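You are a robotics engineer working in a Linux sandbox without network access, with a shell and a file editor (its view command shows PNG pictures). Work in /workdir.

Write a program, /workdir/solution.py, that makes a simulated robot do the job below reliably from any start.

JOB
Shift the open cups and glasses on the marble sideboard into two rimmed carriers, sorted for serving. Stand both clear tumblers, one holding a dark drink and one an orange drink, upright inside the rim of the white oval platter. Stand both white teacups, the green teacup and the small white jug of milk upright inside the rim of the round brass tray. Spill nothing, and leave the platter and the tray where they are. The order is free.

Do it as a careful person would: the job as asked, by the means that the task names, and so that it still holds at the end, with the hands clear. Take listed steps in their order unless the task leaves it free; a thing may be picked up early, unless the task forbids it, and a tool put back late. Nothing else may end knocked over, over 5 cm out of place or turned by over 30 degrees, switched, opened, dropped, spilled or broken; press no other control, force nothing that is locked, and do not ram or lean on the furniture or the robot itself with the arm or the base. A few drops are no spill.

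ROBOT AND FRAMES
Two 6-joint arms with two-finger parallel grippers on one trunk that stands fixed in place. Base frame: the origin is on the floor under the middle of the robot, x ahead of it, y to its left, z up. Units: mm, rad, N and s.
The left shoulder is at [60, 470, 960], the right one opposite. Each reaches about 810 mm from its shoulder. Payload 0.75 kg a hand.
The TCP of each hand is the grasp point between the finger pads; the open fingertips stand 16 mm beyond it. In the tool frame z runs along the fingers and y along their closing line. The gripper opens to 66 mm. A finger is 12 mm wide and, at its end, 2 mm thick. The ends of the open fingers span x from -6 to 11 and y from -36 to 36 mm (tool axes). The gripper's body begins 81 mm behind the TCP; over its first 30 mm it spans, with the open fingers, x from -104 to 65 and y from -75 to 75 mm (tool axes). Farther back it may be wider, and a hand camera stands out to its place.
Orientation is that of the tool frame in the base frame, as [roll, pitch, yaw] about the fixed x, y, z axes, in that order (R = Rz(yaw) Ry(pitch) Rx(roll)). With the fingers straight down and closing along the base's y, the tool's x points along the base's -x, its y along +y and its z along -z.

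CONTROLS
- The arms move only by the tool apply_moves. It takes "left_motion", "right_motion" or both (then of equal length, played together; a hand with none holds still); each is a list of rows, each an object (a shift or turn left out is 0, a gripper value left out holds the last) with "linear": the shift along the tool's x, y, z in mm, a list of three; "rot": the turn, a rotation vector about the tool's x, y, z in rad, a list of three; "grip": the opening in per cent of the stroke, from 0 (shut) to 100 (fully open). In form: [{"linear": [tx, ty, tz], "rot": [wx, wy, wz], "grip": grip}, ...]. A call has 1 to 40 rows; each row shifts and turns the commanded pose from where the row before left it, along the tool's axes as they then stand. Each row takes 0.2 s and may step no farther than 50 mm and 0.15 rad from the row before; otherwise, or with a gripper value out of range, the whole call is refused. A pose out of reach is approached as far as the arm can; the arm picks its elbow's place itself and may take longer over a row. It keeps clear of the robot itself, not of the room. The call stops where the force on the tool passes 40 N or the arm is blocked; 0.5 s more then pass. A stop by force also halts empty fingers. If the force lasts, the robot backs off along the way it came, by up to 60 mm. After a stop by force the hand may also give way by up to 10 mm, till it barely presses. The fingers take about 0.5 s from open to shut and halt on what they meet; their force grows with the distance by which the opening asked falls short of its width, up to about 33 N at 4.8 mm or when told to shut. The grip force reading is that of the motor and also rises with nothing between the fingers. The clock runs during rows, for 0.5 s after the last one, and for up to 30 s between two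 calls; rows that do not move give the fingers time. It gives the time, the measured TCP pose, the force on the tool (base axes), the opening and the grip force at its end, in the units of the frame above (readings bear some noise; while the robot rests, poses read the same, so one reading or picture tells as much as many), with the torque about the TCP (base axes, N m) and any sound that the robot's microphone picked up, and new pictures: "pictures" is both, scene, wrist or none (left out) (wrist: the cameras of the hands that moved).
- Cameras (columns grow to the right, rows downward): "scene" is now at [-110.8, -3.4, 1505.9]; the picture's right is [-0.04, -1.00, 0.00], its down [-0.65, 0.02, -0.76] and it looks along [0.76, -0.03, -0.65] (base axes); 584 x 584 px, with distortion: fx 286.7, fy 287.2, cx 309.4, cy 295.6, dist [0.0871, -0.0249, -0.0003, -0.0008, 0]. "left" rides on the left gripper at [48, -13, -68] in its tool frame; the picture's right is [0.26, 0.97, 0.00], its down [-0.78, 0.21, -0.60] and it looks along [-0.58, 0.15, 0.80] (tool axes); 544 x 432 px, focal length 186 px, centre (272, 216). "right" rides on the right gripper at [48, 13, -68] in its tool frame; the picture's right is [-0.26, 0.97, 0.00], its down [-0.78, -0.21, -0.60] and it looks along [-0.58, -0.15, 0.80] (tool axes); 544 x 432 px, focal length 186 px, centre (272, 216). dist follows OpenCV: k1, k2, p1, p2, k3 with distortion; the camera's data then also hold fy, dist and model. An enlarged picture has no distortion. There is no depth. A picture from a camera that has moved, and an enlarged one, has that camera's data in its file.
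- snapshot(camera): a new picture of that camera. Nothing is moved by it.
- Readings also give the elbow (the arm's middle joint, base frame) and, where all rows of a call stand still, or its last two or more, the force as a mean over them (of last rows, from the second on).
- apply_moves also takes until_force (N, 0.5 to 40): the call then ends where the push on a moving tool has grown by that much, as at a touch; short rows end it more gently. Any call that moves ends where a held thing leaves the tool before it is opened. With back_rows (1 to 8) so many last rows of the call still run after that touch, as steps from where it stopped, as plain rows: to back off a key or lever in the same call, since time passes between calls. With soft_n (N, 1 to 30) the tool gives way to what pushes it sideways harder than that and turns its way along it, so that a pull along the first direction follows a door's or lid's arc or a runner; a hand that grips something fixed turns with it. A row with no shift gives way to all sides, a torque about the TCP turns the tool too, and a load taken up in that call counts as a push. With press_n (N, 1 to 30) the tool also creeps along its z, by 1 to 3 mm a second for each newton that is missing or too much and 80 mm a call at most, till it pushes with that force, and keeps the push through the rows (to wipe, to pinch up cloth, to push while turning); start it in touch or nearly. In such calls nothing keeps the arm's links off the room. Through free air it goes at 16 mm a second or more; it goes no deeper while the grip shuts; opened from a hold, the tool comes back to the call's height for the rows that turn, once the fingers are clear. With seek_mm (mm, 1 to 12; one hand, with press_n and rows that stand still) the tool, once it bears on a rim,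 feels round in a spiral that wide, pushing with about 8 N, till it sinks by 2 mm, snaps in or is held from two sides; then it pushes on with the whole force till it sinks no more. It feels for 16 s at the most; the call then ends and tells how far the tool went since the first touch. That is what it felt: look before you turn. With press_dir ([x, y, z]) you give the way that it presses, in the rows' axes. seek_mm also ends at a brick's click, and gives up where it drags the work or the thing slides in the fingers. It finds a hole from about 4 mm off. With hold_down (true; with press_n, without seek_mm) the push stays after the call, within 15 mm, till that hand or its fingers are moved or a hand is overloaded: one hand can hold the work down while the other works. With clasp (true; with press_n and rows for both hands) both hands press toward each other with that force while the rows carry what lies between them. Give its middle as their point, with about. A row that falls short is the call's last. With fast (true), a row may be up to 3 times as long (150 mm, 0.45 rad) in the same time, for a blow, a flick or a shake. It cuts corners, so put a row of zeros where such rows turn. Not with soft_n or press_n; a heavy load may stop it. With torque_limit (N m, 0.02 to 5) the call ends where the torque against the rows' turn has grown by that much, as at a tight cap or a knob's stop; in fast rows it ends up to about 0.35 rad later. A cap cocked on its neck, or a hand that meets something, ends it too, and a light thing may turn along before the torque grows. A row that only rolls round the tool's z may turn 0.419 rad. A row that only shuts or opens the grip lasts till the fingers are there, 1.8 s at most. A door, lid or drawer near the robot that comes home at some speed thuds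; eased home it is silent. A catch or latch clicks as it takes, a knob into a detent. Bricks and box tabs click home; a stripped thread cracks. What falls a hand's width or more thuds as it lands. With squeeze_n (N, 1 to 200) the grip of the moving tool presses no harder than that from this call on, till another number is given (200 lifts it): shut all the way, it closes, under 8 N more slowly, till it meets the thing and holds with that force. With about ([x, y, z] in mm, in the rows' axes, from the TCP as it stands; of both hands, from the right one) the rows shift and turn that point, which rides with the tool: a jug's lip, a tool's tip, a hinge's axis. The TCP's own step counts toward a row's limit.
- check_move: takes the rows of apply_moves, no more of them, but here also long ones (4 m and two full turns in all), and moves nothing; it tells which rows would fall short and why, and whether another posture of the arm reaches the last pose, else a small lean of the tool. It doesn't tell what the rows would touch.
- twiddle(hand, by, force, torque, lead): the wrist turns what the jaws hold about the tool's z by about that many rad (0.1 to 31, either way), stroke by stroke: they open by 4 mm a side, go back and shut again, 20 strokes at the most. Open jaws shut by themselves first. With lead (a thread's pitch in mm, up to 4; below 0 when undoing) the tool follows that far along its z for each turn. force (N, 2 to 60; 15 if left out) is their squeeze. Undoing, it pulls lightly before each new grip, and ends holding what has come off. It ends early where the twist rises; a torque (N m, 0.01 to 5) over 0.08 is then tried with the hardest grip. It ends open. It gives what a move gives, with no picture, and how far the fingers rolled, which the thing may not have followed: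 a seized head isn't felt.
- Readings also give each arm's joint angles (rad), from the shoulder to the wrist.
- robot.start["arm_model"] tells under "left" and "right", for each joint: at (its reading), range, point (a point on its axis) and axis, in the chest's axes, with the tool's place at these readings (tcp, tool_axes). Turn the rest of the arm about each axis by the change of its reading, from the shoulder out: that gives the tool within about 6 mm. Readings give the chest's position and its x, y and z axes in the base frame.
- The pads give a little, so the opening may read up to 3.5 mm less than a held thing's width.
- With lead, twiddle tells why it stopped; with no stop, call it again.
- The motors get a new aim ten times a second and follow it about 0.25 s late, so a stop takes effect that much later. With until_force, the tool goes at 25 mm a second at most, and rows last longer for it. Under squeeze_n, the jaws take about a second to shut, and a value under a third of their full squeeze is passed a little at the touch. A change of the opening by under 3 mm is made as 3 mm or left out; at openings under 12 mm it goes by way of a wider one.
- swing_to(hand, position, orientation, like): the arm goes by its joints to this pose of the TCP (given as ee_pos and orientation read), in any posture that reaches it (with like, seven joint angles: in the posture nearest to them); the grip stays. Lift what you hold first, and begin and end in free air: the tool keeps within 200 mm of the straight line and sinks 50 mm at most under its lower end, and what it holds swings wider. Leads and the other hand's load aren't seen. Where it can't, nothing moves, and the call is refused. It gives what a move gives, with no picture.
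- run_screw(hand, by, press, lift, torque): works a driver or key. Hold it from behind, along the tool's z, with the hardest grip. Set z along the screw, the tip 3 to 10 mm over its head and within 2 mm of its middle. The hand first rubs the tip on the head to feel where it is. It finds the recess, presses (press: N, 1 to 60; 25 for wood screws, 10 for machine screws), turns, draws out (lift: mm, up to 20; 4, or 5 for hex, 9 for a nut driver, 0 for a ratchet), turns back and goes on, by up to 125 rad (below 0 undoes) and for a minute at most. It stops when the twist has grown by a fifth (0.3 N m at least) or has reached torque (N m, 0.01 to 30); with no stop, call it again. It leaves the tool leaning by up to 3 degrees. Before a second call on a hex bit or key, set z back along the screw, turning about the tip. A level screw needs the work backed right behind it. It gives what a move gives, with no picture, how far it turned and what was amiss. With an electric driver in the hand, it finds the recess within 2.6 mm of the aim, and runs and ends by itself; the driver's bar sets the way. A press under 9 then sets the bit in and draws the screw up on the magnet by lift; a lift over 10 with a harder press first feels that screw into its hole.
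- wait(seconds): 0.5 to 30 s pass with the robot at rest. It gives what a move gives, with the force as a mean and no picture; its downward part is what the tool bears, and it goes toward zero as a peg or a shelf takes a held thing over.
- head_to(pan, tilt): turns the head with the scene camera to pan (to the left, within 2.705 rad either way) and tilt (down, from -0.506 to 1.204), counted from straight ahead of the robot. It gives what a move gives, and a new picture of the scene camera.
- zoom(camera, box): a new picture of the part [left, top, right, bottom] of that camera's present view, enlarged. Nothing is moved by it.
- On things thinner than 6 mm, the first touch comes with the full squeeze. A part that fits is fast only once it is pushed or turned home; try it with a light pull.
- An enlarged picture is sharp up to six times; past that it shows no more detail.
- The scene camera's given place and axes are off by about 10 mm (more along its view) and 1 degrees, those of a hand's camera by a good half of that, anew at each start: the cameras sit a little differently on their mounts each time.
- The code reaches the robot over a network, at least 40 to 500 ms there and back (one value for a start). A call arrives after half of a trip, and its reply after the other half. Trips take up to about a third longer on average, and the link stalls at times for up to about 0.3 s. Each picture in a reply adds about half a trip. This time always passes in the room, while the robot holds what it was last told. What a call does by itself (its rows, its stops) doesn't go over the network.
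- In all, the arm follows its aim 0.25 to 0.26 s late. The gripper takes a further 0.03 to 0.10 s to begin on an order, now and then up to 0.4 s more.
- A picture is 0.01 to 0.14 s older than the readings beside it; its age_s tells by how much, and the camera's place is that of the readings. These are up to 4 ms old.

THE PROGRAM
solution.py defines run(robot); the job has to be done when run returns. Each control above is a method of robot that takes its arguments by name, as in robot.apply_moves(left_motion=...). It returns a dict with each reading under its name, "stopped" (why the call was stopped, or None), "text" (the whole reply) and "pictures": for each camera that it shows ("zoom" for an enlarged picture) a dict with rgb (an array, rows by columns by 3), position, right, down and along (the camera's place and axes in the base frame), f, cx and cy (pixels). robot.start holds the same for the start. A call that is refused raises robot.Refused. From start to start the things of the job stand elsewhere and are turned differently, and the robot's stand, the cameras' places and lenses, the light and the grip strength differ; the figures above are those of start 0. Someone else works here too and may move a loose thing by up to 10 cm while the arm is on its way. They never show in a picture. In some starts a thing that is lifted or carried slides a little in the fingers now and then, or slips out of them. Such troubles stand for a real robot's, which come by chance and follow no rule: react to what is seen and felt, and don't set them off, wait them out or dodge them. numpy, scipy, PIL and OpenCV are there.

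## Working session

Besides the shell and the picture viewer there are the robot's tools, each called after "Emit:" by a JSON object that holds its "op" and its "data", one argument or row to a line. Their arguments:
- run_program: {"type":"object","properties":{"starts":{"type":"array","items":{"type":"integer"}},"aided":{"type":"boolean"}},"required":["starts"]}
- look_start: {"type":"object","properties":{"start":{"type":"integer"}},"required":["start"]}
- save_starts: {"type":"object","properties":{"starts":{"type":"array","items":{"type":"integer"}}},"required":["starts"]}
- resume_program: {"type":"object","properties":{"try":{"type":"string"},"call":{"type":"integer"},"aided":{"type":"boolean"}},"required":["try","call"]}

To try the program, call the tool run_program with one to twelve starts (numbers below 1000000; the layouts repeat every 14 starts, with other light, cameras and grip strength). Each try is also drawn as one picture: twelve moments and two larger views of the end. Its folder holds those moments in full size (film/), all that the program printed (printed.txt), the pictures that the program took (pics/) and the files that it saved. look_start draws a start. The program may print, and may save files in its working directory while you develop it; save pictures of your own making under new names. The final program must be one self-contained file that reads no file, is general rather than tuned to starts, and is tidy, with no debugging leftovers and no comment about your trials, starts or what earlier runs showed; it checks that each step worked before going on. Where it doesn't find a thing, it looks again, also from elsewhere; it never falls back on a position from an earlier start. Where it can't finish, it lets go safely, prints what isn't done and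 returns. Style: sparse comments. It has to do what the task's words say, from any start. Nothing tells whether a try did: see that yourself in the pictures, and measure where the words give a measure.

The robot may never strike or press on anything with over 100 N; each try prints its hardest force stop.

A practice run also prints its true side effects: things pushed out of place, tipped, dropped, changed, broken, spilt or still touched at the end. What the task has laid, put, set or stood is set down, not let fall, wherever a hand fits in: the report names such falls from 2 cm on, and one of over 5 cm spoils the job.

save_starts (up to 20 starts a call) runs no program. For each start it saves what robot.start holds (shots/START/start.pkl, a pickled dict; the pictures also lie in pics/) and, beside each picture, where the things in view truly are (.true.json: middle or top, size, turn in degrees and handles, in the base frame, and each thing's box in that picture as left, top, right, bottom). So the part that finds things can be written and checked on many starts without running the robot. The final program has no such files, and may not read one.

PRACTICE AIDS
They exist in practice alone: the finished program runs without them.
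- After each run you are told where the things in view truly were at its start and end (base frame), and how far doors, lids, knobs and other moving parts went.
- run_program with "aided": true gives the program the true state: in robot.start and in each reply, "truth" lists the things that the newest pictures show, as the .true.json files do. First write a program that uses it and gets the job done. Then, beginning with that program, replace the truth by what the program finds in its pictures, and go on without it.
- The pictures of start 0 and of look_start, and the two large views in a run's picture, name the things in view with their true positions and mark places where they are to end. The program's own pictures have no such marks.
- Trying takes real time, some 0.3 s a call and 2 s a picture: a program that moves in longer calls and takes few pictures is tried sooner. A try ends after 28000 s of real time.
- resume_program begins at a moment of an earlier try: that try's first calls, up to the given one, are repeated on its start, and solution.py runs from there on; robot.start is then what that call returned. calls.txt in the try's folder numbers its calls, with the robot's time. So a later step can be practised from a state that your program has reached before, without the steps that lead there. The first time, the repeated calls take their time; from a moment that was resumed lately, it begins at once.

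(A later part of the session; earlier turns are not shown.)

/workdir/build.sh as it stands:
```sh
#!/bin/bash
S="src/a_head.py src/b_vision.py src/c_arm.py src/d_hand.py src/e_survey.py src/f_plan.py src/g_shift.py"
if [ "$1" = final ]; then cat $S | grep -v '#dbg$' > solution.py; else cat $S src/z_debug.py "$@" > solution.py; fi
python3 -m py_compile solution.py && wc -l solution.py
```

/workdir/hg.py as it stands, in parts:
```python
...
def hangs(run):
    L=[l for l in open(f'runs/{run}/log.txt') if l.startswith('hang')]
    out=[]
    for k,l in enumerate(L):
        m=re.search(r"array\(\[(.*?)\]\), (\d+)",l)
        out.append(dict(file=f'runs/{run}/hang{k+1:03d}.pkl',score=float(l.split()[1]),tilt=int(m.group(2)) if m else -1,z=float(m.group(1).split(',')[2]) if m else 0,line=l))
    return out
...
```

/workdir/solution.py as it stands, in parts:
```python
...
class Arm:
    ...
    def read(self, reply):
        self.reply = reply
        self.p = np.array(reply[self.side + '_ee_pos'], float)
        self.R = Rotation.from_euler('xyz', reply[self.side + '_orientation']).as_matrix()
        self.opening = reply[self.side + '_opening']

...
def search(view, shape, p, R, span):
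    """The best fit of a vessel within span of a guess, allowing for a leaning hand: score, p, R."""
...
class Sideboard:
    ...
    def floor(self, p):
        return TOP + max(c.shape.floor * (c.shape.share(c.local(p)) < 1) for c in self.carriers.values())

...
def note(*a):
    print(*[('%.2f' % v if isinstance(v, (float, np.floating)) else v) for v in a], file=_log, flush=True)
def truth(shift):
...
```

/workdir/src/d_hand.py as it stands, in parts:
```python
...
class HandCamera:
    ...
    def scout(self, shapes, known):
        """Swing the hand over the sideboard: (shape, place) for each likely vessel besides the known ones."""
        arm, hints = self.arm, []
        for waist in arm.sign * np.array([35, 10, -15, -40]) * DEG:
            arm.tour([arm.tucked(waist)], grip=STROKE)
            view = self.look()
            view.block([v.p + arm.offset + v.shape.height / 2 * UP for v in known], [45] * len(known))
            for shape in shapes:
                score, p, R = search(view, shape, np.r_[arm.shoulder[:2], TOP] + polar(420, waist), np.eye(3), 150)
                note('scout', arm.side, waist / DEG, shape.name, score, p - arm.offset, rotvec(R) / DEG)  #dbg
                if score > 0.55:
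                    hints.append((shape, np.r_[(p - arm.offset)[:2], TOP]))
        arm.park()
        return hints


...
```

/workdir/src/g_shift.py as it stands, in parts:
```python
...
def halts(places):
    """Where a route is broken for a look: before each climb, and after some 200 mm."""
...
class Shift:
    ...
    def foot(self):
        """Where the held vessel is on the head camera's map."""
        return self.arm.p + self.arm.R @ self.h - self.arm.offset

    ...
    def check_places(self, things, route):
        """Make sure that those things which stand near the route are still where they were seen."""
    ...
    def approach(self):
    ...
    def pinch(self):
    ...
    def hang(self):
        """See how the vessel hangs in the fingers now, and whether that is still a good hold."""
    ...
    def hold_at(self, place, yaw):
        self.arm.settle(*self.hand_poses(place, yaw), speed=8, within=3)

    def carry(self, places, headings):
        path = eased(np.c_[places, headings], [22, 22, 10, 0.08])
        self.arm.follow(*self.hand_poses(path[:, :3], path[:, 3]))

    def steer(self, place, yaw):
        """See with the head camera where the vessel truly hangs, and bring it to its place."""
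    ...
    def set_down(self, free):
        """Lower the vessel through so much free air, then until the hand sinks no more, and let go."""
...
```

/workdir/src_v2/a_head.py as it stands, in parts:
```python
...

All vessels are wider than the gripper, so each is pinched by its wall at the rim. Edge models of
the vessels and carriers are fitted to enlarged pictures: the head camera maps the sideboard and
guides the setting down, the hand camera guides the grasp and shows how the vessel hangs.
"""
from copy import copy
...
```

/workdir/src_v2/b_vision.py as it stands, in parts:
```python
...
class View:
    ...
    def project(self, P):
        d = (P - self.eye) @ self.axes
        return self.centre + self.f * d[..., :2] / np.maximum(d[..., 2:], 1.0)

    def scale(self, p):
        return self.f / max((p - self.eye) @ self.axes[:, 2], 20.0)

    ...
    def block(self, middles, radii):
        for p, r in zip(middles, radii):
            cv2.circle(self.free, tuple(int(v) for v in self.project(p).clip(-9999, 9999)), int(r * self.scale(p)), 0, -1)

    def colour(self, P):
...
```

```bash
cd /workdir; cat src/f_plan.py
```

```text
# ---------------------------------------------------------------- planning

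NARROW = 32.0
LIFTS = np.array([15.0, 27.0, 39.0, 51.0, 82.0, 118.0])
RESERVED = Vessel('free place', [(0, 41), (99, 41)], (41, 99, 1), (0, 0))


def clearance(things, P, radii=0.0):
    """The least room that balls, listed along the last axis but one, leave to the things."""
    room = np.full(P.shape[:-1], 120.0)
    for thing in things:
        near = np.abs(P[..., :2] - thing.p[:2]).max(-1) < thing.shape.span + 90
        room[near] = np.minimum(room[near], thing.distance(P[near]) - thing.berth)
    return (room - radii).min(-1)


def crowding(room):
    return np.where(room > 0, 8 * np.exp(-room.clip(0) / 7), np.inf)


def strain(arm, p, R):
    """The cost of a posture. A stretched arm is dear, as it reads its own friction as a large force."""
    q = arm.joints(p + arm.offset, R)
    leeway = arm.leeway(q)
    cost = 2 * np.exp(-leeway.clip(0) / 0.12) + 2 * np.exp((0.64 - q[..., 2]) / 0.12) + 0.3 * q[..., 3] ** 2
    return np.where(leeway > 0, cost, np.inf)


def hand_cost(arm, things, p, R, opening):
    return strain(arm, p, R) + crowding(clearance(things, *arm.balls(p, R, opening)))


def applied(R, v):
    return (R @ v[..., None])[..., 0]


def pinches(shape, tilts):
    """Tool poses, in a vessel's frame, that pinch its wall at the rim, with their depths and costs.

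    A slanting finger that spans much of the curved wall twists the vessel, so it goes less deep.
    With a tilt below 0 the hand is rolled over, its camera on top.
    """
    phi, side, tilt = np.reshape(np.meshgrid(range(0, 360, 10), (-90, 90), tilts), (3, -1)) * DEG
    G = turn(polar(shape.pinch_lean, phi + np.pi / 2)) @ hand_axes(phi + side, tilt)
    slant = np.where(tilt > 0, tilt, 8 * DEG - tilt)
    depth = np.clip(0.38 * shape.lip_r / np.tan(slant), np.where(tilt > 0, 18, 0.37 * shape.lip_r), shape.pinch_depth)
    half = depth / 2
    pad = np.stack(np.broadcast_arrays(2, 0, 16 - half / np.cos(tilt)), -1)
    g = polar(shape.wall(shape.height - half) - 1.3, phi, shape.height - half) - applied(G, pad)
    g += polar(7.0 * (tilt < 0), phi + side + np.pi)
    cost = np.zeros_like(phi)
    if shape.handle is not None:
        cost += np.exp((55 * DEG - np.abs(wrap(phi))) / (8 * DEG))
    if shape.spout[0]:
        cost += np.exp((np.abs(wrap(phi)) - 130 * DEG) / (8 * DEG))
    slanted = (KILOS[shape] * (slant - 28 * DEG) / (3.2 * DEG)) ** 2
    return [values[cost < 6] for values in (g, G, depth, cost + slanted)]


def stations(depth, p, R):
    """The places of the tool at a pinch, just above the rim, and drawn back to look."""
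    above, rolled_over = p + np.multiply.outer(depth + 10, UP), R[..., 2:, 0] > 0
    return p, above, above - R[..., 2] * np.where(rolled_over, (100, 100, 12), 45)


def way_in(arm, p, R):
    """Joint angles that lead from the tucked arm to a pose near the vessels."""
    gate = p - polar(50, bearing(p - arm.shoulder))
    gate[2] = max(gate[2], TOP + 150)
    q = arm.joints(gate, R)
    return [arm.tucked(q[0]), q, arm.joints(p, R)]


def station_cost(arm, things, depth, p, R, openings):
    places = stations(depth, p, R)
    return sum(hand_cost(arm, things, place, R, opening) for place, opening in zip(places, openings)) / 2


def pinch_options(arm, others, vessel, tilts, failed):
    """The pinches of a vessel, costed for where it stands and for the spots where earlier ones failed."""
    g, G, depth, cost = pinches(vessel.shape, tilts)
    p, R = vessel.p + g @ vessel.R.T, vessel.R @ G
    cost += station_cost(arm, others, depth, p, R, (NARROW, NARROW, STROKE))
    cost += sum(4.0 * (np.linalg.norm(p - spot, axis=1) < 20) for spot in failed)
    middles, radii = arm.balls(p, R, NARROW)
    fingers = 2 * len(FINGER_BALLS)
    cost += crowding(clearance([vessel], middles[:, fingers:], radii[fingers:] - 12)) / 2
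    return g, G, depth, cost


def transit_cost(arm, others, depth, p, R):
    return hand_cost(arm, others, *arm.sweep(way_in(arm, stations(depth, p, R)[2], R)), STROKE).max() / 2


def front_limit(things):
    """The least x at which a vessel is sure to be over the marble: the tray's rim reaches farther out."""
    return min(thing.p[0] for thing in things if thing.shape is TRAY) - 0.78 * TRAY.axes[0]


def covered(arm, eye, P, p, R):
    """The share of the points P that the hand hides from the eye."""
    middles, radii = arm.balls(p, R, 0.0)
    way = unit(eye - P)[..., :, None, :]
    to = middles[..., None, :, :] - P[..., :, None, :]
    along = (to * way).sum(-1).clip(0)
    return ((to * to).sum(-1) - along ** 2 < radii ** 2).any(-1).mean(-1)


def carry_route(arm, things, shape, g, G, start, goal):
    """A low way for the held vessel between two (place, heading) pairs: cost, places, headings."""
    (a, yaw_a), (b, yaw_b), step = start, goal, 14.0
    low, high = np.minimum(a, b) - 140, np.maximum(a, b) + 120
    low[0] = min(a[0], b[0], front_limit(things)) - step / 2
    x, y = (a[k] + step * np.arange(np.ceil((low[k] - a[k]) / step), (high[k] - a[k]) / step) for k in (0, 1))
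    nodes = np.stack(np.meshgrid(x, y, TOP + LIFTS, indexing='ij'), -1)
    turn_a = yaw_a - bearing(a - arm.shoulder)
    turn_b = turn_a + wrap(yaw_b - bearing(b - arm.shoulder) - turn_a)

    def headings(P):
        gone, left = (np.linalg.norm((P - end)[..., :2], axis=-1) for end in (a, b))
        return bearing(P - arm.shoulder) + turn_a + (turn_b - turn_a) * gone / (gone + left + 1e-6)

    Q = about(2, headings(nodes))
    skin = nodes[..., None, :] + shape.skin @ np.swapaxes(Q, -1, -2)
    cost = (1 + ((nodes[..., 2] - TOP) / 28) ** 3 + crowding(clearance(things, skin))
            + hand_cost(arm, things, nodes + Q @ g, Q @ G, 4.0)).ravel()
    index, flat = np.arange(cost.size).reshape(nodes.shape[:3]), nodes.reshape(-1, 3)
    padded = np.pad(index, 1, constant_values=-1)
    pairs = np.concatenate([np.c_[index.ravel(), padded[i:, j:, k:][:len(x), :len(y), :len(LIFTS)].ravel()]
                            for i, j, k in np.ndindex(3, 3, 3) if (i, j, k) > (1, 1, 1)])
    i, j = pairs[(pairs[:, 1] >= 0) & np.isfinite(cost[pairs].sum(1))].T
    lengths = np.linalg.norm(flat[i] - flat[j], axis=1) * (cost[i] + cost[j]) / 2
    first, last = ((np.linalg.norm(flat - end - LIFTS[0] * UP, axis=1) + 22 * np.isinf(cost)).argmin()
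                   for end in (a, b))
    total, back = dijkstra(coo_matrix((lengths, (i, j)), (cost.size,) * 2), False, last, True)
    if not np.isfinite(total[first]):
        return np.inf, None, None
    chain = [first]
    while chain[-1] != last:
        chain.append(back[chain[-1]])
    P = np.r_[flat[chain[:1] + chain[1:-1]], [b + LIFTS[0] * UP]]
    for _ in range(2):
        P[1:-1, :2] = (P[:-2, :2] + 2 * P[1:-1, :2] + P[2:, :2]) / 4
    return total[first] / 500 + 1.5 * cost[chain].max(), P, headings(P)


class Plan:
    """How one vessel is pinched (g, G in its own frame), carried and set down."""

    def __init__(self, cost, arm, vessel, g, G, depth, places, headings, fetch=False):
        self.cost, self.arm, self.vessel, self.g, self.G, self.depth = cost, arm, vessel, g, G, depth
        self.places, self.headings, self.fetch = places, headings, fetch


def plan_shift(arm, board, vessel, places, reserved, failed):
    """The cheapest plan that takes a vessel to one of the places, or None."""
    shape, others = vessel.shape, [thing for thing in board.things if thing is not vessel]
    carrier = board.carriers[CARRIER_OF[shape]]
    g, G, depth, cost = pinch_options(arm, others, vessel, range(12, 55 if shape is CUP else 48, 7), failed)
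    p, R = vessel.p + g @ vessel.R.T, vessel.R @ G
    pick, place, swing = np.mgrid[:len(g), :len(places), -60:61:10].reshape(3, -1)
    g, G, goal = g[pick], G[pick], np.array(places)[place]
    yaw = bearing(goal - arm.shoulder) + swing * DEG - bearing(-G[..., 0])
    Q = about(2, yaw)
    twist = wrap(swing * DEG - bearing(-R[pick][..., 0]) + bearing(vessel.p - arm.shoulder))
    cost = cost[pick] + 0.3 * twist ** 2
    best = np.argsort(cost + strain(arm, goal + applied(Q, g) + LIFTS[2] * UP, Q @ G))[:900]
    pick, place, g, G, goal, yaw, Q, cost = (v[best] for v in (pick, place, g, G, goal, yaw, Q, cost))
    set_p, set_R, skin = goal + applied(Q, g), Q @ G, goal[:, None] + shape.skin @ np.swapaxes(Q, 1, 2)
    cost += station_cost(arm, others, depth[pick], set_p, set_R, (NARROW,) * 3)
    for k, spot in enumerate(places):
        neighbours = [t for t in others if t is not carrier]
        neighbours += [Thing(RESERVED, other) for other in reserved if np.linalg.norm(other - spot) > 60]
        cost[place == k] += crowding(clearance(neighbours, skin[place == k]) + 4) / 2
    cost += np.exp((carrier.shape.share(carrier.local(skin)).max(1) - 0.97) / 0.025)
    cost += 3 * covered(arm, board.head.eye, skin[:, 12:60:3], set_p + LIFTS[0] * UP, set_R) ** 2
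    for _ in range(6):
        k = cost.argmin()
        if not np.isfinite(cost[k]):
            break
        ends = (p[pick[k]], R[pick[k]]), (set_p[k], set_R[k])
        transit = sum(transit_cost(arm, others, depth[pick[k]], *end) for end in ends)
        if np.isfinite(transit):
            start = vessel.p, heading(vessel.R)
            length, *route = carry_route(arm, others, shape, g[k], G[k], start, (goal[k], yaw[k]))
            if np.isfinite(length):
                return Plan(cost[k] + transit + length, arm, vessel, g[k], G[k], depth[pick[k]], *route)
        cost[np.linalg.norm(g - g[k], axis=1) < 12] = np.inf
    return None


def plan_fetch(arm, board, vessel, failed):
    """A short straight pull that brings a vessel out from under an urn, or None."""
    urn = copy(min(board.urns, key=lambda urn: vessel.apart(urn.p)))
    if vessel.apart(urn.p) > 200:
        return None
    others = [urn, *(thing for thing in board.things if thing is not vessel and thing.shape is not urn.shape)]
    urn.berth = 6.0
    g, G, depth, pinch = pinch_options(arm, others, vessel, (-47, -40, -33), failed)
    pulls = polar(np.array([[30.0], [55.0], [80.0]]), np.arange(90, 271, 10) * DEG).reshape(-1, 3)
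    ways = vessel.p + 12 * UP + np.linspace(0.2, 1, 5)[:, None] * pulls[:, None]
    skin, gaps = vessel.shape.skin @ vessel.R.T, np.linalg.norm((ways[:, -1] - urn.p)[:, :2], axis=1)
    room = clearance(others, ways[:, :, None] + skin) - min(clearance(others, vessel.p + skin) - 3, 0)
    pull = crowding(room).sum(1) + np.exp((240 - gaps) / 40)
    pull[(ways[:, -1, 0] < front_limit(others)) | (gaps < vessel.apart(urn.p) + 15)] = np.inf
    plans, headings = [], np.full(5, heading(vessel.R))
    for i, j in product(np.argsort(pinch)[:20], np.argsort(pull)[:12]):
        p, R = vessel.p + vessel.R @ g[i], vessel.R @ G[i]
        cost = 20 + pinch[i] + pull[j] + hand_cost(arm, others, ways[j] + p - vessel.p, R, 4.0).max()
        cost += station_cost(arm, others, depth[i], p + pulls[j], R, (NARROW,) * 3)
        if np.isfinite(cost):
            cost += sum(transit_cost(arm, others, depth[i], end, R) for end in (p, p + pulls[j]))
            plans.append(Plan(cost, arm, vessel, g[i], G[i], depth[i], ways[j], headings, fetch=True))
    return cheapest(plans)


def cheapest(plans):
    return min((plan for plan in plans if np.isfinite(plan.cost)), key=lambda plan: plan.cost, default=None)


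def allot_places(carrier, standing, owners):
    """Free places on a carrier, shared out to the arms that are to fill them: (arm, place), far ones first."""
    if carrier.shape is TRAY:
        gap, patterns = 36, [polar(95.0, a + np.arange(4) * np.pi / 2) for a in np.arange(0, 90, 3) * DEG]
    else:
        gap, patterns = 15, [np.array([[-51.0 + x, 0, 0], [51.0 + x, 0, 0]]) for x in range(-8, 9, 4)]
    options = []
    for pattern in patterns:
        spots = carrier.p + pattern @ carrier.R.T + carrier.shape.floor * UP
        for order in permutations(spots, len(owners)):
            cost = 0.1 * np.abs(pattern.mean(0)).sum()
            cost += sum(np.exp((2 * v.shape.radius + gap - v.apart(spot)) / 5) for v in standing for spot in order)
            if carrier.shape is TRAY:
                cost += sum((np.hypot(*(spot - arm.shoulder)[:2]) / 650) ** 8 for arm, spot in zip(owners, order))
            options.append((cost, list(zip(owners, order))))
    shares = min(options, key=lambda option: option[0])[1]
    return sorted(shares, key=lambda share: -np.linalg.norm(share[1] - share[0].shoulder))


def next_plan(arms, board, failed):
    """The easiest shift that is left. Tall vessels wait, as they would stand in the way of the cups."""
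    nearest = {v: min(arms, key=lambda arm: v.apart(arm.shoulder)) for v in board.vessels}
    plans = []
    for shape, carrier in board.carriers.items():
        standing = [v for v in board.vessels + board.unseen if CARRIER_OF[v.shape] is shape and board.served(v)]
        while True:
            due = [v for v in board.vessels if CARRIER_OF[v.shape] is shape and v not in standing]
            shares = allot_places(carrier, standing, [nearest[v] for v in due])
            reserved = [spot for _, spot in shares]
            in_the_way = [v for v in standing if any(v.apart(spot) < 2 * v.shape.radius + 8 for spot in reserved)]
            if not in_the_way:
                break
            standing.remove(in_the_way[0])
        for vessel in due:
            own = [spot for arm, spot in shares if arm is nearest[vessel]]
            plan = (plan_shift(nearest[vessel], board, vessel, own[:1], reserved, failed)
                    or plan_shift(nearest[vessel], board, vessel, reserved, reserved, failed)
                    or plan_fetch(nearest[vessel], board, vessel, failed))
            if plan:
                plan.cost += {CUP: 0, TUMBLER: 25 * (len(due) == 1), JUG: 60}[vessel.shape] + vessel.p[0] / 100
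                plans.append(plan)
    return cheapest(plans)
```

```bash
cd /workdir; cat src/g_shift.py src/z_debug.py; cat /tmp/o0.txt /tmp/o1.txt; ps aux | grep python | head
```

```text
# ---------------------------------------------------------------- shifting

def halts(places):
    """Where a route is broken for a look: before each climb, and after some 200 mm."""
    length = np.r_[0, np.linalg.norm(np.diff(places, axis=0), axis=1).cumsum()]
    stops = [0]
    for k in range(1, len(places) - 1):
        gone, left = length[k] - length[stops[-1]], length[-1] - length[k]
        climbs = places[k, 2] < TOP + 22 < places[k + 1, 2]
        if left > 45 and gone > (45 if climbs else 200):
            stops.append(k)
    return stops + [len(places) - 1]


class Shift:
    """Carries out a plan. p, R is the vessel's pose as the arm reads it; h, H is its pose in the hand."""

    def __init__(self, plan, board):
        self.plan, self.board, self.camera = plan, board, board.cameras[plan.arm]
        self.arm, self.vessel, self.shape = plan.arm, plan.vessel, plan.vessel.shape
        self.p, self.R = self.vessel.p + self.arm.offset, self.vessel.R
        self.h = self.H = self.opening = self.score = None

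    def station(self, k):
        R = self.R @ self.plan.G
        return stations(self.plan.depth, self.p + self.R @ self.plan.g, R)[k], R

    def holding(self):
        return bool(self.arm.load) and 1.0 < self.arm.opening < 14

    def foot(self):
        """Where the held vessel is on the head camera's map."""
        return self.arm.p + self.arm.R @ self.h - self.arm.offset

    def head_view(self, p, half):
        view = self.board.head.look(p, half)
        middles, radii = self.arm.balls(self.arm.p, self.arm.R, self.arm.opening)
        view.block(middles - self.arm.offset, radii + 3)
        return view

    def check_places(self, things, route):
        """Make sure that those things which stand near the route are still where they were seen."""
        for thing in things:
            if np.linalg.norm(route - thing.p, axis=1).min() > thing.shape.span + 120:
                continue
            view = self.head_view(thing.p + 40 * UP, thing.shape.span + 60)
            if self.arm.load:
                view.block([self.foot() + self.shape.height / 2 * UP], [60])
            if view.trace(*placed_edges(view, thing.shape.edges, thing.p, thing.R))[2].mean() < 0.7:
                continue
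            if thing.shape in WANTED:
                p, R = refine(view, thing.shape, thing.p, thing.R, 5, DEG)
                score = scored(view, thing.shape, p, R)[0]
            else:
                fit = carrier_fit(view, thing.shape, thing.p, thing.R)
                p, score = fit.p, fit.score
            note('check', thing.shape.name, p - thing.p, score, self.arm.load)  #dbg
            if score < 0.3 or thing.apart(p) > 10:
                raise Trouble(f'the {thing.shape.name} is not seen where it was')

    def approach(self):
        arm, vessel, board = self.arm, self.vessel, self.board
        arm.tour(way_in(arm, *self.station(2)), grip=STROKE)
        view = self.camera.look()
        score, p, R = search(view, self.shape, self.p, self.R, 42)
        note('hover', score, 'off', p - vessel.p, 'vs expected', p - self.p, 'lean', rotvec(R @ self.R.T) / DEG)  #dbg
        if score < 0.5:
            raise Trouble(f'the {self.shape.name} is not seen where it was')
        off = np.linalg.norm(p - self.p)
        if off > 34:
            arm.offset = arm.offset + 10 * unit(p - self.p)
            raise Trouble(f'the {self.shape.name} is {off:.0f} mm from where it was')
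        vessel.vote(view, p, R)
        if abs(wrap(heading(vessel.R) - heading(self.R))) > 20 * DEG:
            raise Trouble(f'the handle of the {self.shape.name} points elsewhere')
        self.p, self.R, before, arm.offset = p, R, arm.offset, p - vessel.p
        try:
            self.check_places([*board.carriers.values(), *board.vessels], self.plan.places)
        except Trouble:
            arm.offset = before
            raise

    def sight(self, shift):
        self.score, p, R = best_fit(self.camera.look(), self.shape, around(self.p, self.R), shift, 2 * DEG)
        note('sight', self.score, p - self.p, rotvec(R @ self.R.T) / DEG)  #dbg
        if self.score < 0.42:
            raise Trouble(f'the {self.shape.name} is not seen under the fingers')
        self.p, self.R = p, R

    def pinch(self):
        arm = self.arm
        arm.settle(*self.station(1), within=3, grip=NARROW)
        self.sight(6)
        for _ in range(3):
            arm.settle(*self.station(0), speed=8, within=1.5)
            self.sight(4)
            note('miss', (self.station(0)[0] - arm.p) @ arm.R)  #dbg
            if np.all(np.abs((self.station(0)[0] - arm.p) @ arm.R) < (4, 2.5, 3.5)):
                break
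        self.h, self.H = (self.p - arm.p) @ arm.R, arm.R.T @ self.R
        arm.offset = self.p - self.vessel.p
        arm.grip(0)
        note('shut', arm.opening, arm.reply[arm.side + '_gripper_force'])  #dbg
        arm.load, self.opening = KILOS[self.shape], arm.opening
        if not self.holding():
            raise Trouble(f'the fingers did not shut on the wall of the {self.shape.name}')

    def hang(self):
        """See how the vessel hangs in the fingers now, and whether that is still a good hold."""
        arm, shape = self.arm, self.shape
        if not self.holding():
            raise Trouble(f'the {shape.name} slipped out of the fingers')
        view, p, R = self.camera.look(), arm.p + arm.R @ self.h, arm.R @ self.H
        dump(self, view)  #dbg
        score, q, Q = best_fit(view, shape, around(p, R), 6, 6 * DEG)
        if score < 0.58 or abs(arm.opening - self.opening) > 0.8:
            score, q, Q = best_fit(view, shape, [(q, Q), *slides(arm, p, R)], 6, 6 * DEG)
        depth = shape.height - (arm.p + arm.R @ (2, 0, 16) - q) @ Q[:, 2]
        twist = np.arccos(np.clip(Q[:, 2] @ arm.R @ self.plan.G[2], -1, 1))
        note('hang', score, 'foot', q - p, 'rot', rotvec(Q @ R.T) / DEG, 'open', arm.opening, 'depth', depth, 'twist', twist / DEG, truth(self))  #dbg
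        if score < min(0.45, 0.65 * self.score) or depth < 11 or twist > 13 * DEG or arm.opening < self.opening - 2.5:
            raise Trouble(f'the {shape.name} has slid in the fingers')
        self.h, self.H, self.opening = (q - arm.p) @ arm.R, arm.R.T @ Q, arm.opening

    def hand_poses(self, places, headings):
        R = about(2, headings - self.plan.headings[0]) @ self.R @ self.H.T
        return places + self.arm.offset - R @ self.h, R

    def hold_at(self, place, yaw):
        self.arm.settle(*self.hand_poses(place, yaw), speed=8, within=3)

    def carry(self, places, headings):
        path = eased(np.c_[places, headings], [22, 22, 10, 0.08])
        self.arm.follow(*self.hand_poses(path[:, :3], path[:, 3]))

    def steer(self, place, yaw):
        """See with the head camera where the vessel truly hangs, and bring it to its place."""
        arm, p, R = self.arm, self.foot(), about(2, yaw)
        view = self.head_view(p + 40 * UP, 100)
        lip = self.shape.lip_z * UP
        rings = ring_places(view, (self.shape.lip_r,) * 2, (p + lip)[2], p - 20, p + 20, (1.0,), 3)
        fits = [fit_pose(view, self.shape.edges, ring - lip, R, [5, 5, 0.2, DEG, DEG, 0.05], (4, 3, 2, 1.5, 1), lip[2])
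                for _, ring, _ in rings]
        score, q, Q = max((scored(view, self.shape, *fit) for fit in fits), key=lambda fit: fit[0])
        seen = view.trace(*placed_edges(view, self.shape.lip_edges, q, Q))[2].mean()
        note('steer', score, 'seen', seen, 'expected', p, 'err', q - p, 'lean', rotvec(Q @ R.T) / DEG, truth(self))  #dbg
        if score > 0.5 and seen > 0.3:
            arm.offset = arm.offset - (q - p) * [1, 1, 0]
        if np.linalg.norm(self.hand_poses(place, yaw)[0] - arm.p) > 3:
            self.hold_at(place, yaw)

    def set_down(self, free):
        """Lower the vessel through so much free air, then until the hand sinks no more, and let go."""
        arm, stalls = self.arm, 0
        goal = arm.p - free * UP
        for _ in range(3):
            if attempt(lambda: arm.move(goal, arm.R, speed=6, learn=False)):
                break
        while stalls < 3 and self.holding() and self.foot()[2] > TOP - 25:
            z = arm.p[2]
            stopped = not attempt(lambda: arm.nudge(-3.5 * UP))
            note('down', self.foot(), arm.p[2] - z, arm.reply[arm.side + '_force'], truth(self))  #dbg
            if stopped:
                attempt(lambda: arm.move(np.r_[goal[:2], z - 2], arm.R, speed=6, learn=False))
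            stalls = stalls + 1 if stopped or z - arm.p[2] < 1.2 else 0
            if stalls == 2 and arm.reply[arm.side + '_force'][2] > 8:
                break
        self.vessel.p = np.r_[self.foot()[:2], self.board.floor(self.foot())]
        attempt(lambda: arm.nudge(5 * UP))
        if self.holding():
            arm.load = 0.0
            arm.grip(NARROW)

    def perform(self):
        places, headings = self.plan.places, self.plan.headings
        others = [v for v in self.board.vessels if v is not self.vessel]
        self.approach()
        self.pinch()
        self.hold_at(places[0], headings[0])
        if self.plan.fetch:
            note('fetch', self.arm.opening, truth(self))  #dbg
            self.carry(places, headings)
            note('fetch', self.arm.opening, truth(self))  #dbg
            return self.set_down(2)
        self.hang()
        for a, b in pairwise(halts(places)):
            if a:
                self.check_places(others, places[a:b + 1])
            self.carry(places[a:b + 1], headings[a:b + 1])
            self.hang()
            self.steer(places[b], headings[b])
        self.hang()
        self.set_down(max(self.foot()[2] - self.board.floor(self.foot()) - 5, 2))

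    def abandon(self):
        """After trouble with the vessel still in hand: stand it on the nearest level spot of its route."""
        places, headings, board = self.plan.places, self.plan.headings, self.board
        level = [k for k, (p, yaw) in enumerate(zip(places, headings)) if board.bears(self.shape, p, yaw)] + [0]
        here = np.linalg.norm(places - self.foot(), axis=1).argmin()
        there = min(level, key=lambda k: abs(k - here))
        if there != here:
            way = np.linspace(here, there, abs(there - here) + 1).round().astype(int)
            attempt(lambda: self.carry(np.r_[[self.foot()], places[way] + 10 * UP], headings[np.r_[here, way]]))
        self.set_down(max(self.foot()[2] - board.floor(self.foot()) - 20, 2))

    def withdraw(self):
        arm = self.arm
        arm.load = 0.0
        if 1.0 < arm.opening < NARROW - 3:
            arm.grip(NARROW)
        if arm.p[2] < TOP + self.shape.height + 25:
            R, (_, above, back) = arm.R, stations(self.plan.depth, arm.p, arm.R)
            arm.move(above, R, 10)
            arm.move(back, R, 15)
        arm.tour([*way_in(arm, arm.p, arm.R)[-2::-1], arm.tucked(arm.sign * 60 * DEG)])


def attempt(step):
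    """Run a step and tell whether it worked."""
    try:
        step()
        return True
    except Trouble as trouble:
        print(f'Trouble: {trouble}.')
        note('TROUBLE', trouble)  #dbg
        return False


def serve(arms, board):
    failed = []
    for arm in arms:
        arm.anchor()
        arm.park()
    for _ in range(ROUNDS):
        board.survey()
        note('SURVEY', [(t.shape.name, t.p.round().tolist(), round(heading(t.R) / DEG), round(float(t.score), 2)) for t in board.things])  #dbg
        plan = next_plan(arms, board, failed)
        if plan is None:
            return
        note('PLAN', plan.arm.side, plan.vessel.shape.name, plan.vessel.p, '->', plan.places[-1], 'cost', plan.cost, 'tilt', -np.sign(plan.G[2, 0]) * np.arccos(-plan.G[2, 2]) / DEG, 'phi', bearing(plan.g) / DEG, 'top', plan.places[:, 2].max() - TOP)  #dbg
        shift, spot = Shift(plan, board), plan.vessel.p + plan.vessel.R @ plan.g
        if not attempt(shift.perform):
            failed.append(spot)
            if shift.holding():
                attempt(shift.abandon)
        if not any(attempt(shift.withdraw) for _ in range(3)):
            raise Trouble(f'the {plan.arm.side} arm cannot be drawn back')
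    board.survey()


def run(robot):
    arms = [Arm(robot, side) for side in ('left', 'right')]
    board = Sideboard(robot, {arm: HandCamera(arm) for arm in arms})
    attempt(lambda: serve(arms, board))
    waiting = [v.shape.name for v in board.vessels if not board.served(v)]
    missing = [shape.name for shape in board.missing()]
    if waiting or missing:
        print(f'Not done. Not on its carrier: {waiting}. Not found: {missing}.')
    else:
        print('All six vessels stand on their carriers.')


np.set_printoptions(precision=1, suppress=True, linewidth=250)
_log = open('log.txt', 'w')
def note(*a):
    print(*[('%.2f' % v if isinstance(v, (float, np.floating)) else v) for v in a], file=_log, flush=True)
def truth(shift):
    if 'truth' not in shift.arm.robot.start: return ''
    t = shift.arm.robot.snapshot(camera=shift.arm.side)['truth']
    t = t['things'] if isinstance(t, dict) else t
    t = [x for x in t if x['name'] == shift.shape.name]
    if not t: return ''
    x = min(t, key=lambda x: np.linalg.norm(np.array(x['centre'][:2]) - shift.arm.p[:2]))
    back = {CUP: 13, JUG: 20, TUMBLER: 0}[shift.shape]
    return 'TRUE', (np.array(x['centre']) - polar(back, (x['yaw'] or 0) * DEG) - shift.shape.height / 2 * UP), x['tilt']

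import pickle as _pk
_n = [0]
def dump(shift, view):
    a = shift.arm; _n[0] += 1
    _pk.dump(dict(rgb=view.rgb, eye=view.eye, axes=view.axes, f=view.f, c=view.centre, free=np.packbits(view.free), p=a.p, R=a.R, h=shift.h, H=shift.H, G=shift.plan.G, shape=shift.shape.name, opening=a.opening), open('hang%03d.pkl' % _n[0], 'wb'))
38
ok urn 0 [ 650.  -428.9] tum15/z39 tea17/z39 tea18/z39 tea19/z39 *tumF59/z12 *tum41/z39 mil75/z39
ok any 1 [ 405.9 -344.3] tea14/z39 *tum15/z39 tea19/z39 tea19/z39 tum38/z39 mil74/z39
ok rim 1 [542.  326.9] tea14/z39 tum14/z39 tea19/z39 *tea20/z39 tum40/z39 mil74/z39
ok adj 2 [489.5 499.1] tea15/z39 *tea17/z39 tum18/z39 tea32/z51 tum41/z39 mil74/z39
ok urn 3 [563.2 613.9] tea16/z39 tum16/z39 tea19/z39 tea20/z39 tum41/z39 *milF97/z12 *mil75/z39
ok urn 4 [544.1 508.8] tea14/z39 tum18/z39 tea23/z39 *teaF34/z12 *tea15/z39 tum41/z39 mil75/z39
ok any 5 [402.2 424.2] tum15/z39 *tea18/z39 tea19/z39 tea20/z39 tum40/z39 mil74/z39
ok adj 5 [468.  381.1] tum15/z39 tea20/z39 tea22/z39 *tea15/z39 tum40/z39 mil74/z39
ok any 8 [ 578.  -291.9] tea15/z39 tum17/z39 tea19/z39 tea23/z39 *tum41/z39 mil75/z39
ok adj 8 [ 470.8 -426.2] tea15/z39 tum17/z39 tea19/z39 *tea24/z39 tum40/z39 mil75/z39
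ok urn 9 [494.1 458.8] tea14/z39 tum14/z39 tea19/z39 *teaF33/z12 *tea15/z39 tum41/z39 mil73/z39
38
ok adj 0 [450.6 276.9] tum15/z39 tea18/z39 *tea22/z39 tea19/z39 tum41/z39 mil75/z39
ok any 1 [465.9 458.8] tea14/z39 tum14/z39 tea19/z39 *tea21/z39 tum40/z39 mil74/z39
ok urn 1 [457.2 535.8] tea14/z39 tum14/z39 tea19/z39 tea19/z39 tum40/z39 *milF89/z12 *mil74/z39
ok rim 3 [592.  326.9] tea16/z39 tum16/z39 *tea20/z39 tea20/z39 tum41/z39 mil75/z39
ok adj 4 [ 472.  -342.1] tea14/z39 tea19/z39 *tum24/z39 tea23/z39 tum41/z39 mil75/z39
ok adj 4 [453.9 401.3] tum18/z39 *tea18/z39 tea14/z39 tea23/z39 tum41/z39 mil75/z39
ok urn 5 [544.1 408.8] tum15/z39 tea17/z39 tea20/z39 *teaF35/z12 *tea16/z39 tum40/z39 mil74/z39
ok urn 7 [432.4 624.7] tea13/z39 tum14/z39 tea18/z39 tea19/z39 tum42/z39 *milF90/z12 *mil74/z39
ok adj 8 [ 530.1 -423.8] tea15/z39 tum17/z39 tea19/z39 tea24/z39 *tum41/z39 mil75/z39
ok adj 9 [400.1 334.3] tum14/z39 tea19/z39 *tea20/z39 tea19/z39 tum41/z39 mil73/z39
ok rim 9 [542.  326.9] tea14/z39 tum14/z39 tea19/z39 *tea20/z39 tum41/z39 mil73/z39
ok rim 10 [592.  326.9] tum15/z39 tea16/z39 tea20/z39 *tea20/z39 tum42/z39 mil76/z39
agent     5693  0.0  0.0   4320  2648 ?        S    15:42   0:00 grep python
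```

```bash
cd /workdir; python3 - <<'EOF'
import re
def sub(f, a, b):
    s=open(f).read(); assert s.count(a)==1, (f,a,s.count(a)); open(f,'w').write(s.replace(a,b))
sub('src/a_head.py', '''All vessels are wider than the gripper, so each is pinched by its wall at the rim. Edge models of
the vessels and carriers are fitted to enlarged pictures: the head camera maps the sideboard and
guides the setting down, the hand camera guides the grasp and shows how the vessel hangs.
''', '''All vessels are wider than the gripper, so each is pinched by its wall at the rim and carried low.
One that stands under an urn is first fetched out. Edge models of the vessels and carriers are
fitted to pictures: the head camera maps the sideboard anew before each shift and guides the
setting down, the hand camera guides the grasp and shows how the vessel hangs.
''')
sub('src/b_vision.py', '''            cv2.circle(self.free, tuple(int(v) for v in self.project(p).clip(-9999, 9999)), int(r * self.scale(p)), 0, -1)
''', '''            pixel = tuple(int(v) for v in self.project(p).clip(-9999, 9999))
            cv2.circle(self.free, pixel, int(r * self.scale(p)), 0, -1)
''')
sub('src/g_shift.py', '''    def perform(self):
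        places, headings = self.plan.places, self.plan.headings
        others = [v for v in self.board.vessels if v is not self.vessel]
        self.approach()
        self.pinch()
        self.hold_at(places[0], headings[0])
        if self.plan.fetch:
            note('fetch', self.arm.opening, truth(self))  #dbg
            self.carry(places, headings)
            note('fetch', self.arm.opening, truth(self))  #dbg
            return self.set_down(2)
        self.hang()
        for a, b in pairwise(halts(places)):
            if a:
                self.check_places(others, places[a:b + 1])
            self.carry(places[a:b + 1], headings[a:b + 1])
            self.hang()
            self.steer(places[b], headings[b])
        self.hang()
        self.set_down(max(self.foot()[2] - self.board.floor(self.foot()) - 5, 2))
''', '''    def deliver(self, places, headings):
        others = [v for v in self.board.vessels if v is not self.vessel]
        self.hang()
        for a, b in pairwise(halts(places)):
            if a:
                self.check_places(others, places[a:b + 1])
            self.carry(places[a:b + 1], headings[a:b + 1])
            self.hang()
            self.steer(places[b], headings[b])
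        self.hang()
        self.set_down(max(self.foot()[2] - self.board.floor(self.foot()) - 5, 2))

    def perform(self):
        places, headings = self.plan.places, self.plan.headings
        self.approach()
        self.pinch()
        self.hold_at(places[0], headings[0])
        if self.plan.fetch:
            note('fetch', self.arm.opening, truth(self))  #dbg
            self.carry(places, headings)
            note('fetch', self.arm.opening, truth(self))  #dbg
            self.set_down(2)
        else:
            self.deliver(places, headings)
''')
EOF
./build.sh final; awk 'length>120{print FILENAME": "FNR": "length}' solution.py; python3 -m pyflakes solution.py 2>&1 | head; grep -n 'note\|dump\|truth' solution.py
python3 - <<'EOF'
import ast,re
s=open('/workdir/solution.py').read()
t=ast.parse(s)
names=[]
for n in ast.walk(t):
    if isinstance(n,(ast.FunctionDef,ast.ClassDef)): names.append(n.name)
for n in t.body:
    if isinstance(n,ast.Assign):
        for x in n.targets:
            if isinstance(x,ast.Name): names.append(x.id)
    if isinstance(n,(ast.Import,ast.ImportFrom)):
        names+= [a.asname or a.name for a in n.names]
for nm in sorted(set(names)):
    c=len(re.findall(r'\b'+nm+r'\b',s))
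    if c<2: print('unused',nm)
attrs=set(re.findall(r'self\.(\w+)',s))
for a in sorted(attrs):
    if len(re.findall(r'\.'+a+r'\b',s))<2 and not re.search(r'def '+a,s): print('attr once',a)
# unused locals
for f in ast.walk(t):
    if isinstance(f,ast.FunctionDef):
        st={n.id for n in ast.walk(f) if isinstance(n,ast.Name) and isinstance(n.ctx,ast.Store)}|{a.arg for a in f.args.args}
        ld={n.id for n in ast.walk(f) if isinstance(n,ast.Name) and isinstance(n.ctx,ast.Load)}
        u=st-ld-{'_','self'}
        if u: print(f.name,u)
EOF
```

```text
1410 solution.py
python3.13: No module named pyflakes
unused run
edges {'eye'}
scout {'R'}
```

```bash
cd /workdir; sed -i 's/                score, p, R = search(view, shape, np.r_\[arm.shoulder\[:2\], TOP\] + polar(420, waist), np.eye(3), 150)/                score, p, _ = search(view, shape, np.r_[arm.shoulder[:2], TOP] + polar(420, waist), np.eye(3), 150)/; s/score, p - arm.offset, rotvec(R) \/ DEG)  #dbg/score, p - arm.offset)  #dbg/' src/d_hand.py; grep -n "scout'" src/d_hand.py; ./build.sh
```

```text
65:                note('scout', arm.side, waist / DEG, shape.name, score, p - arm.offset)  #dbg
1447 solution.py
```

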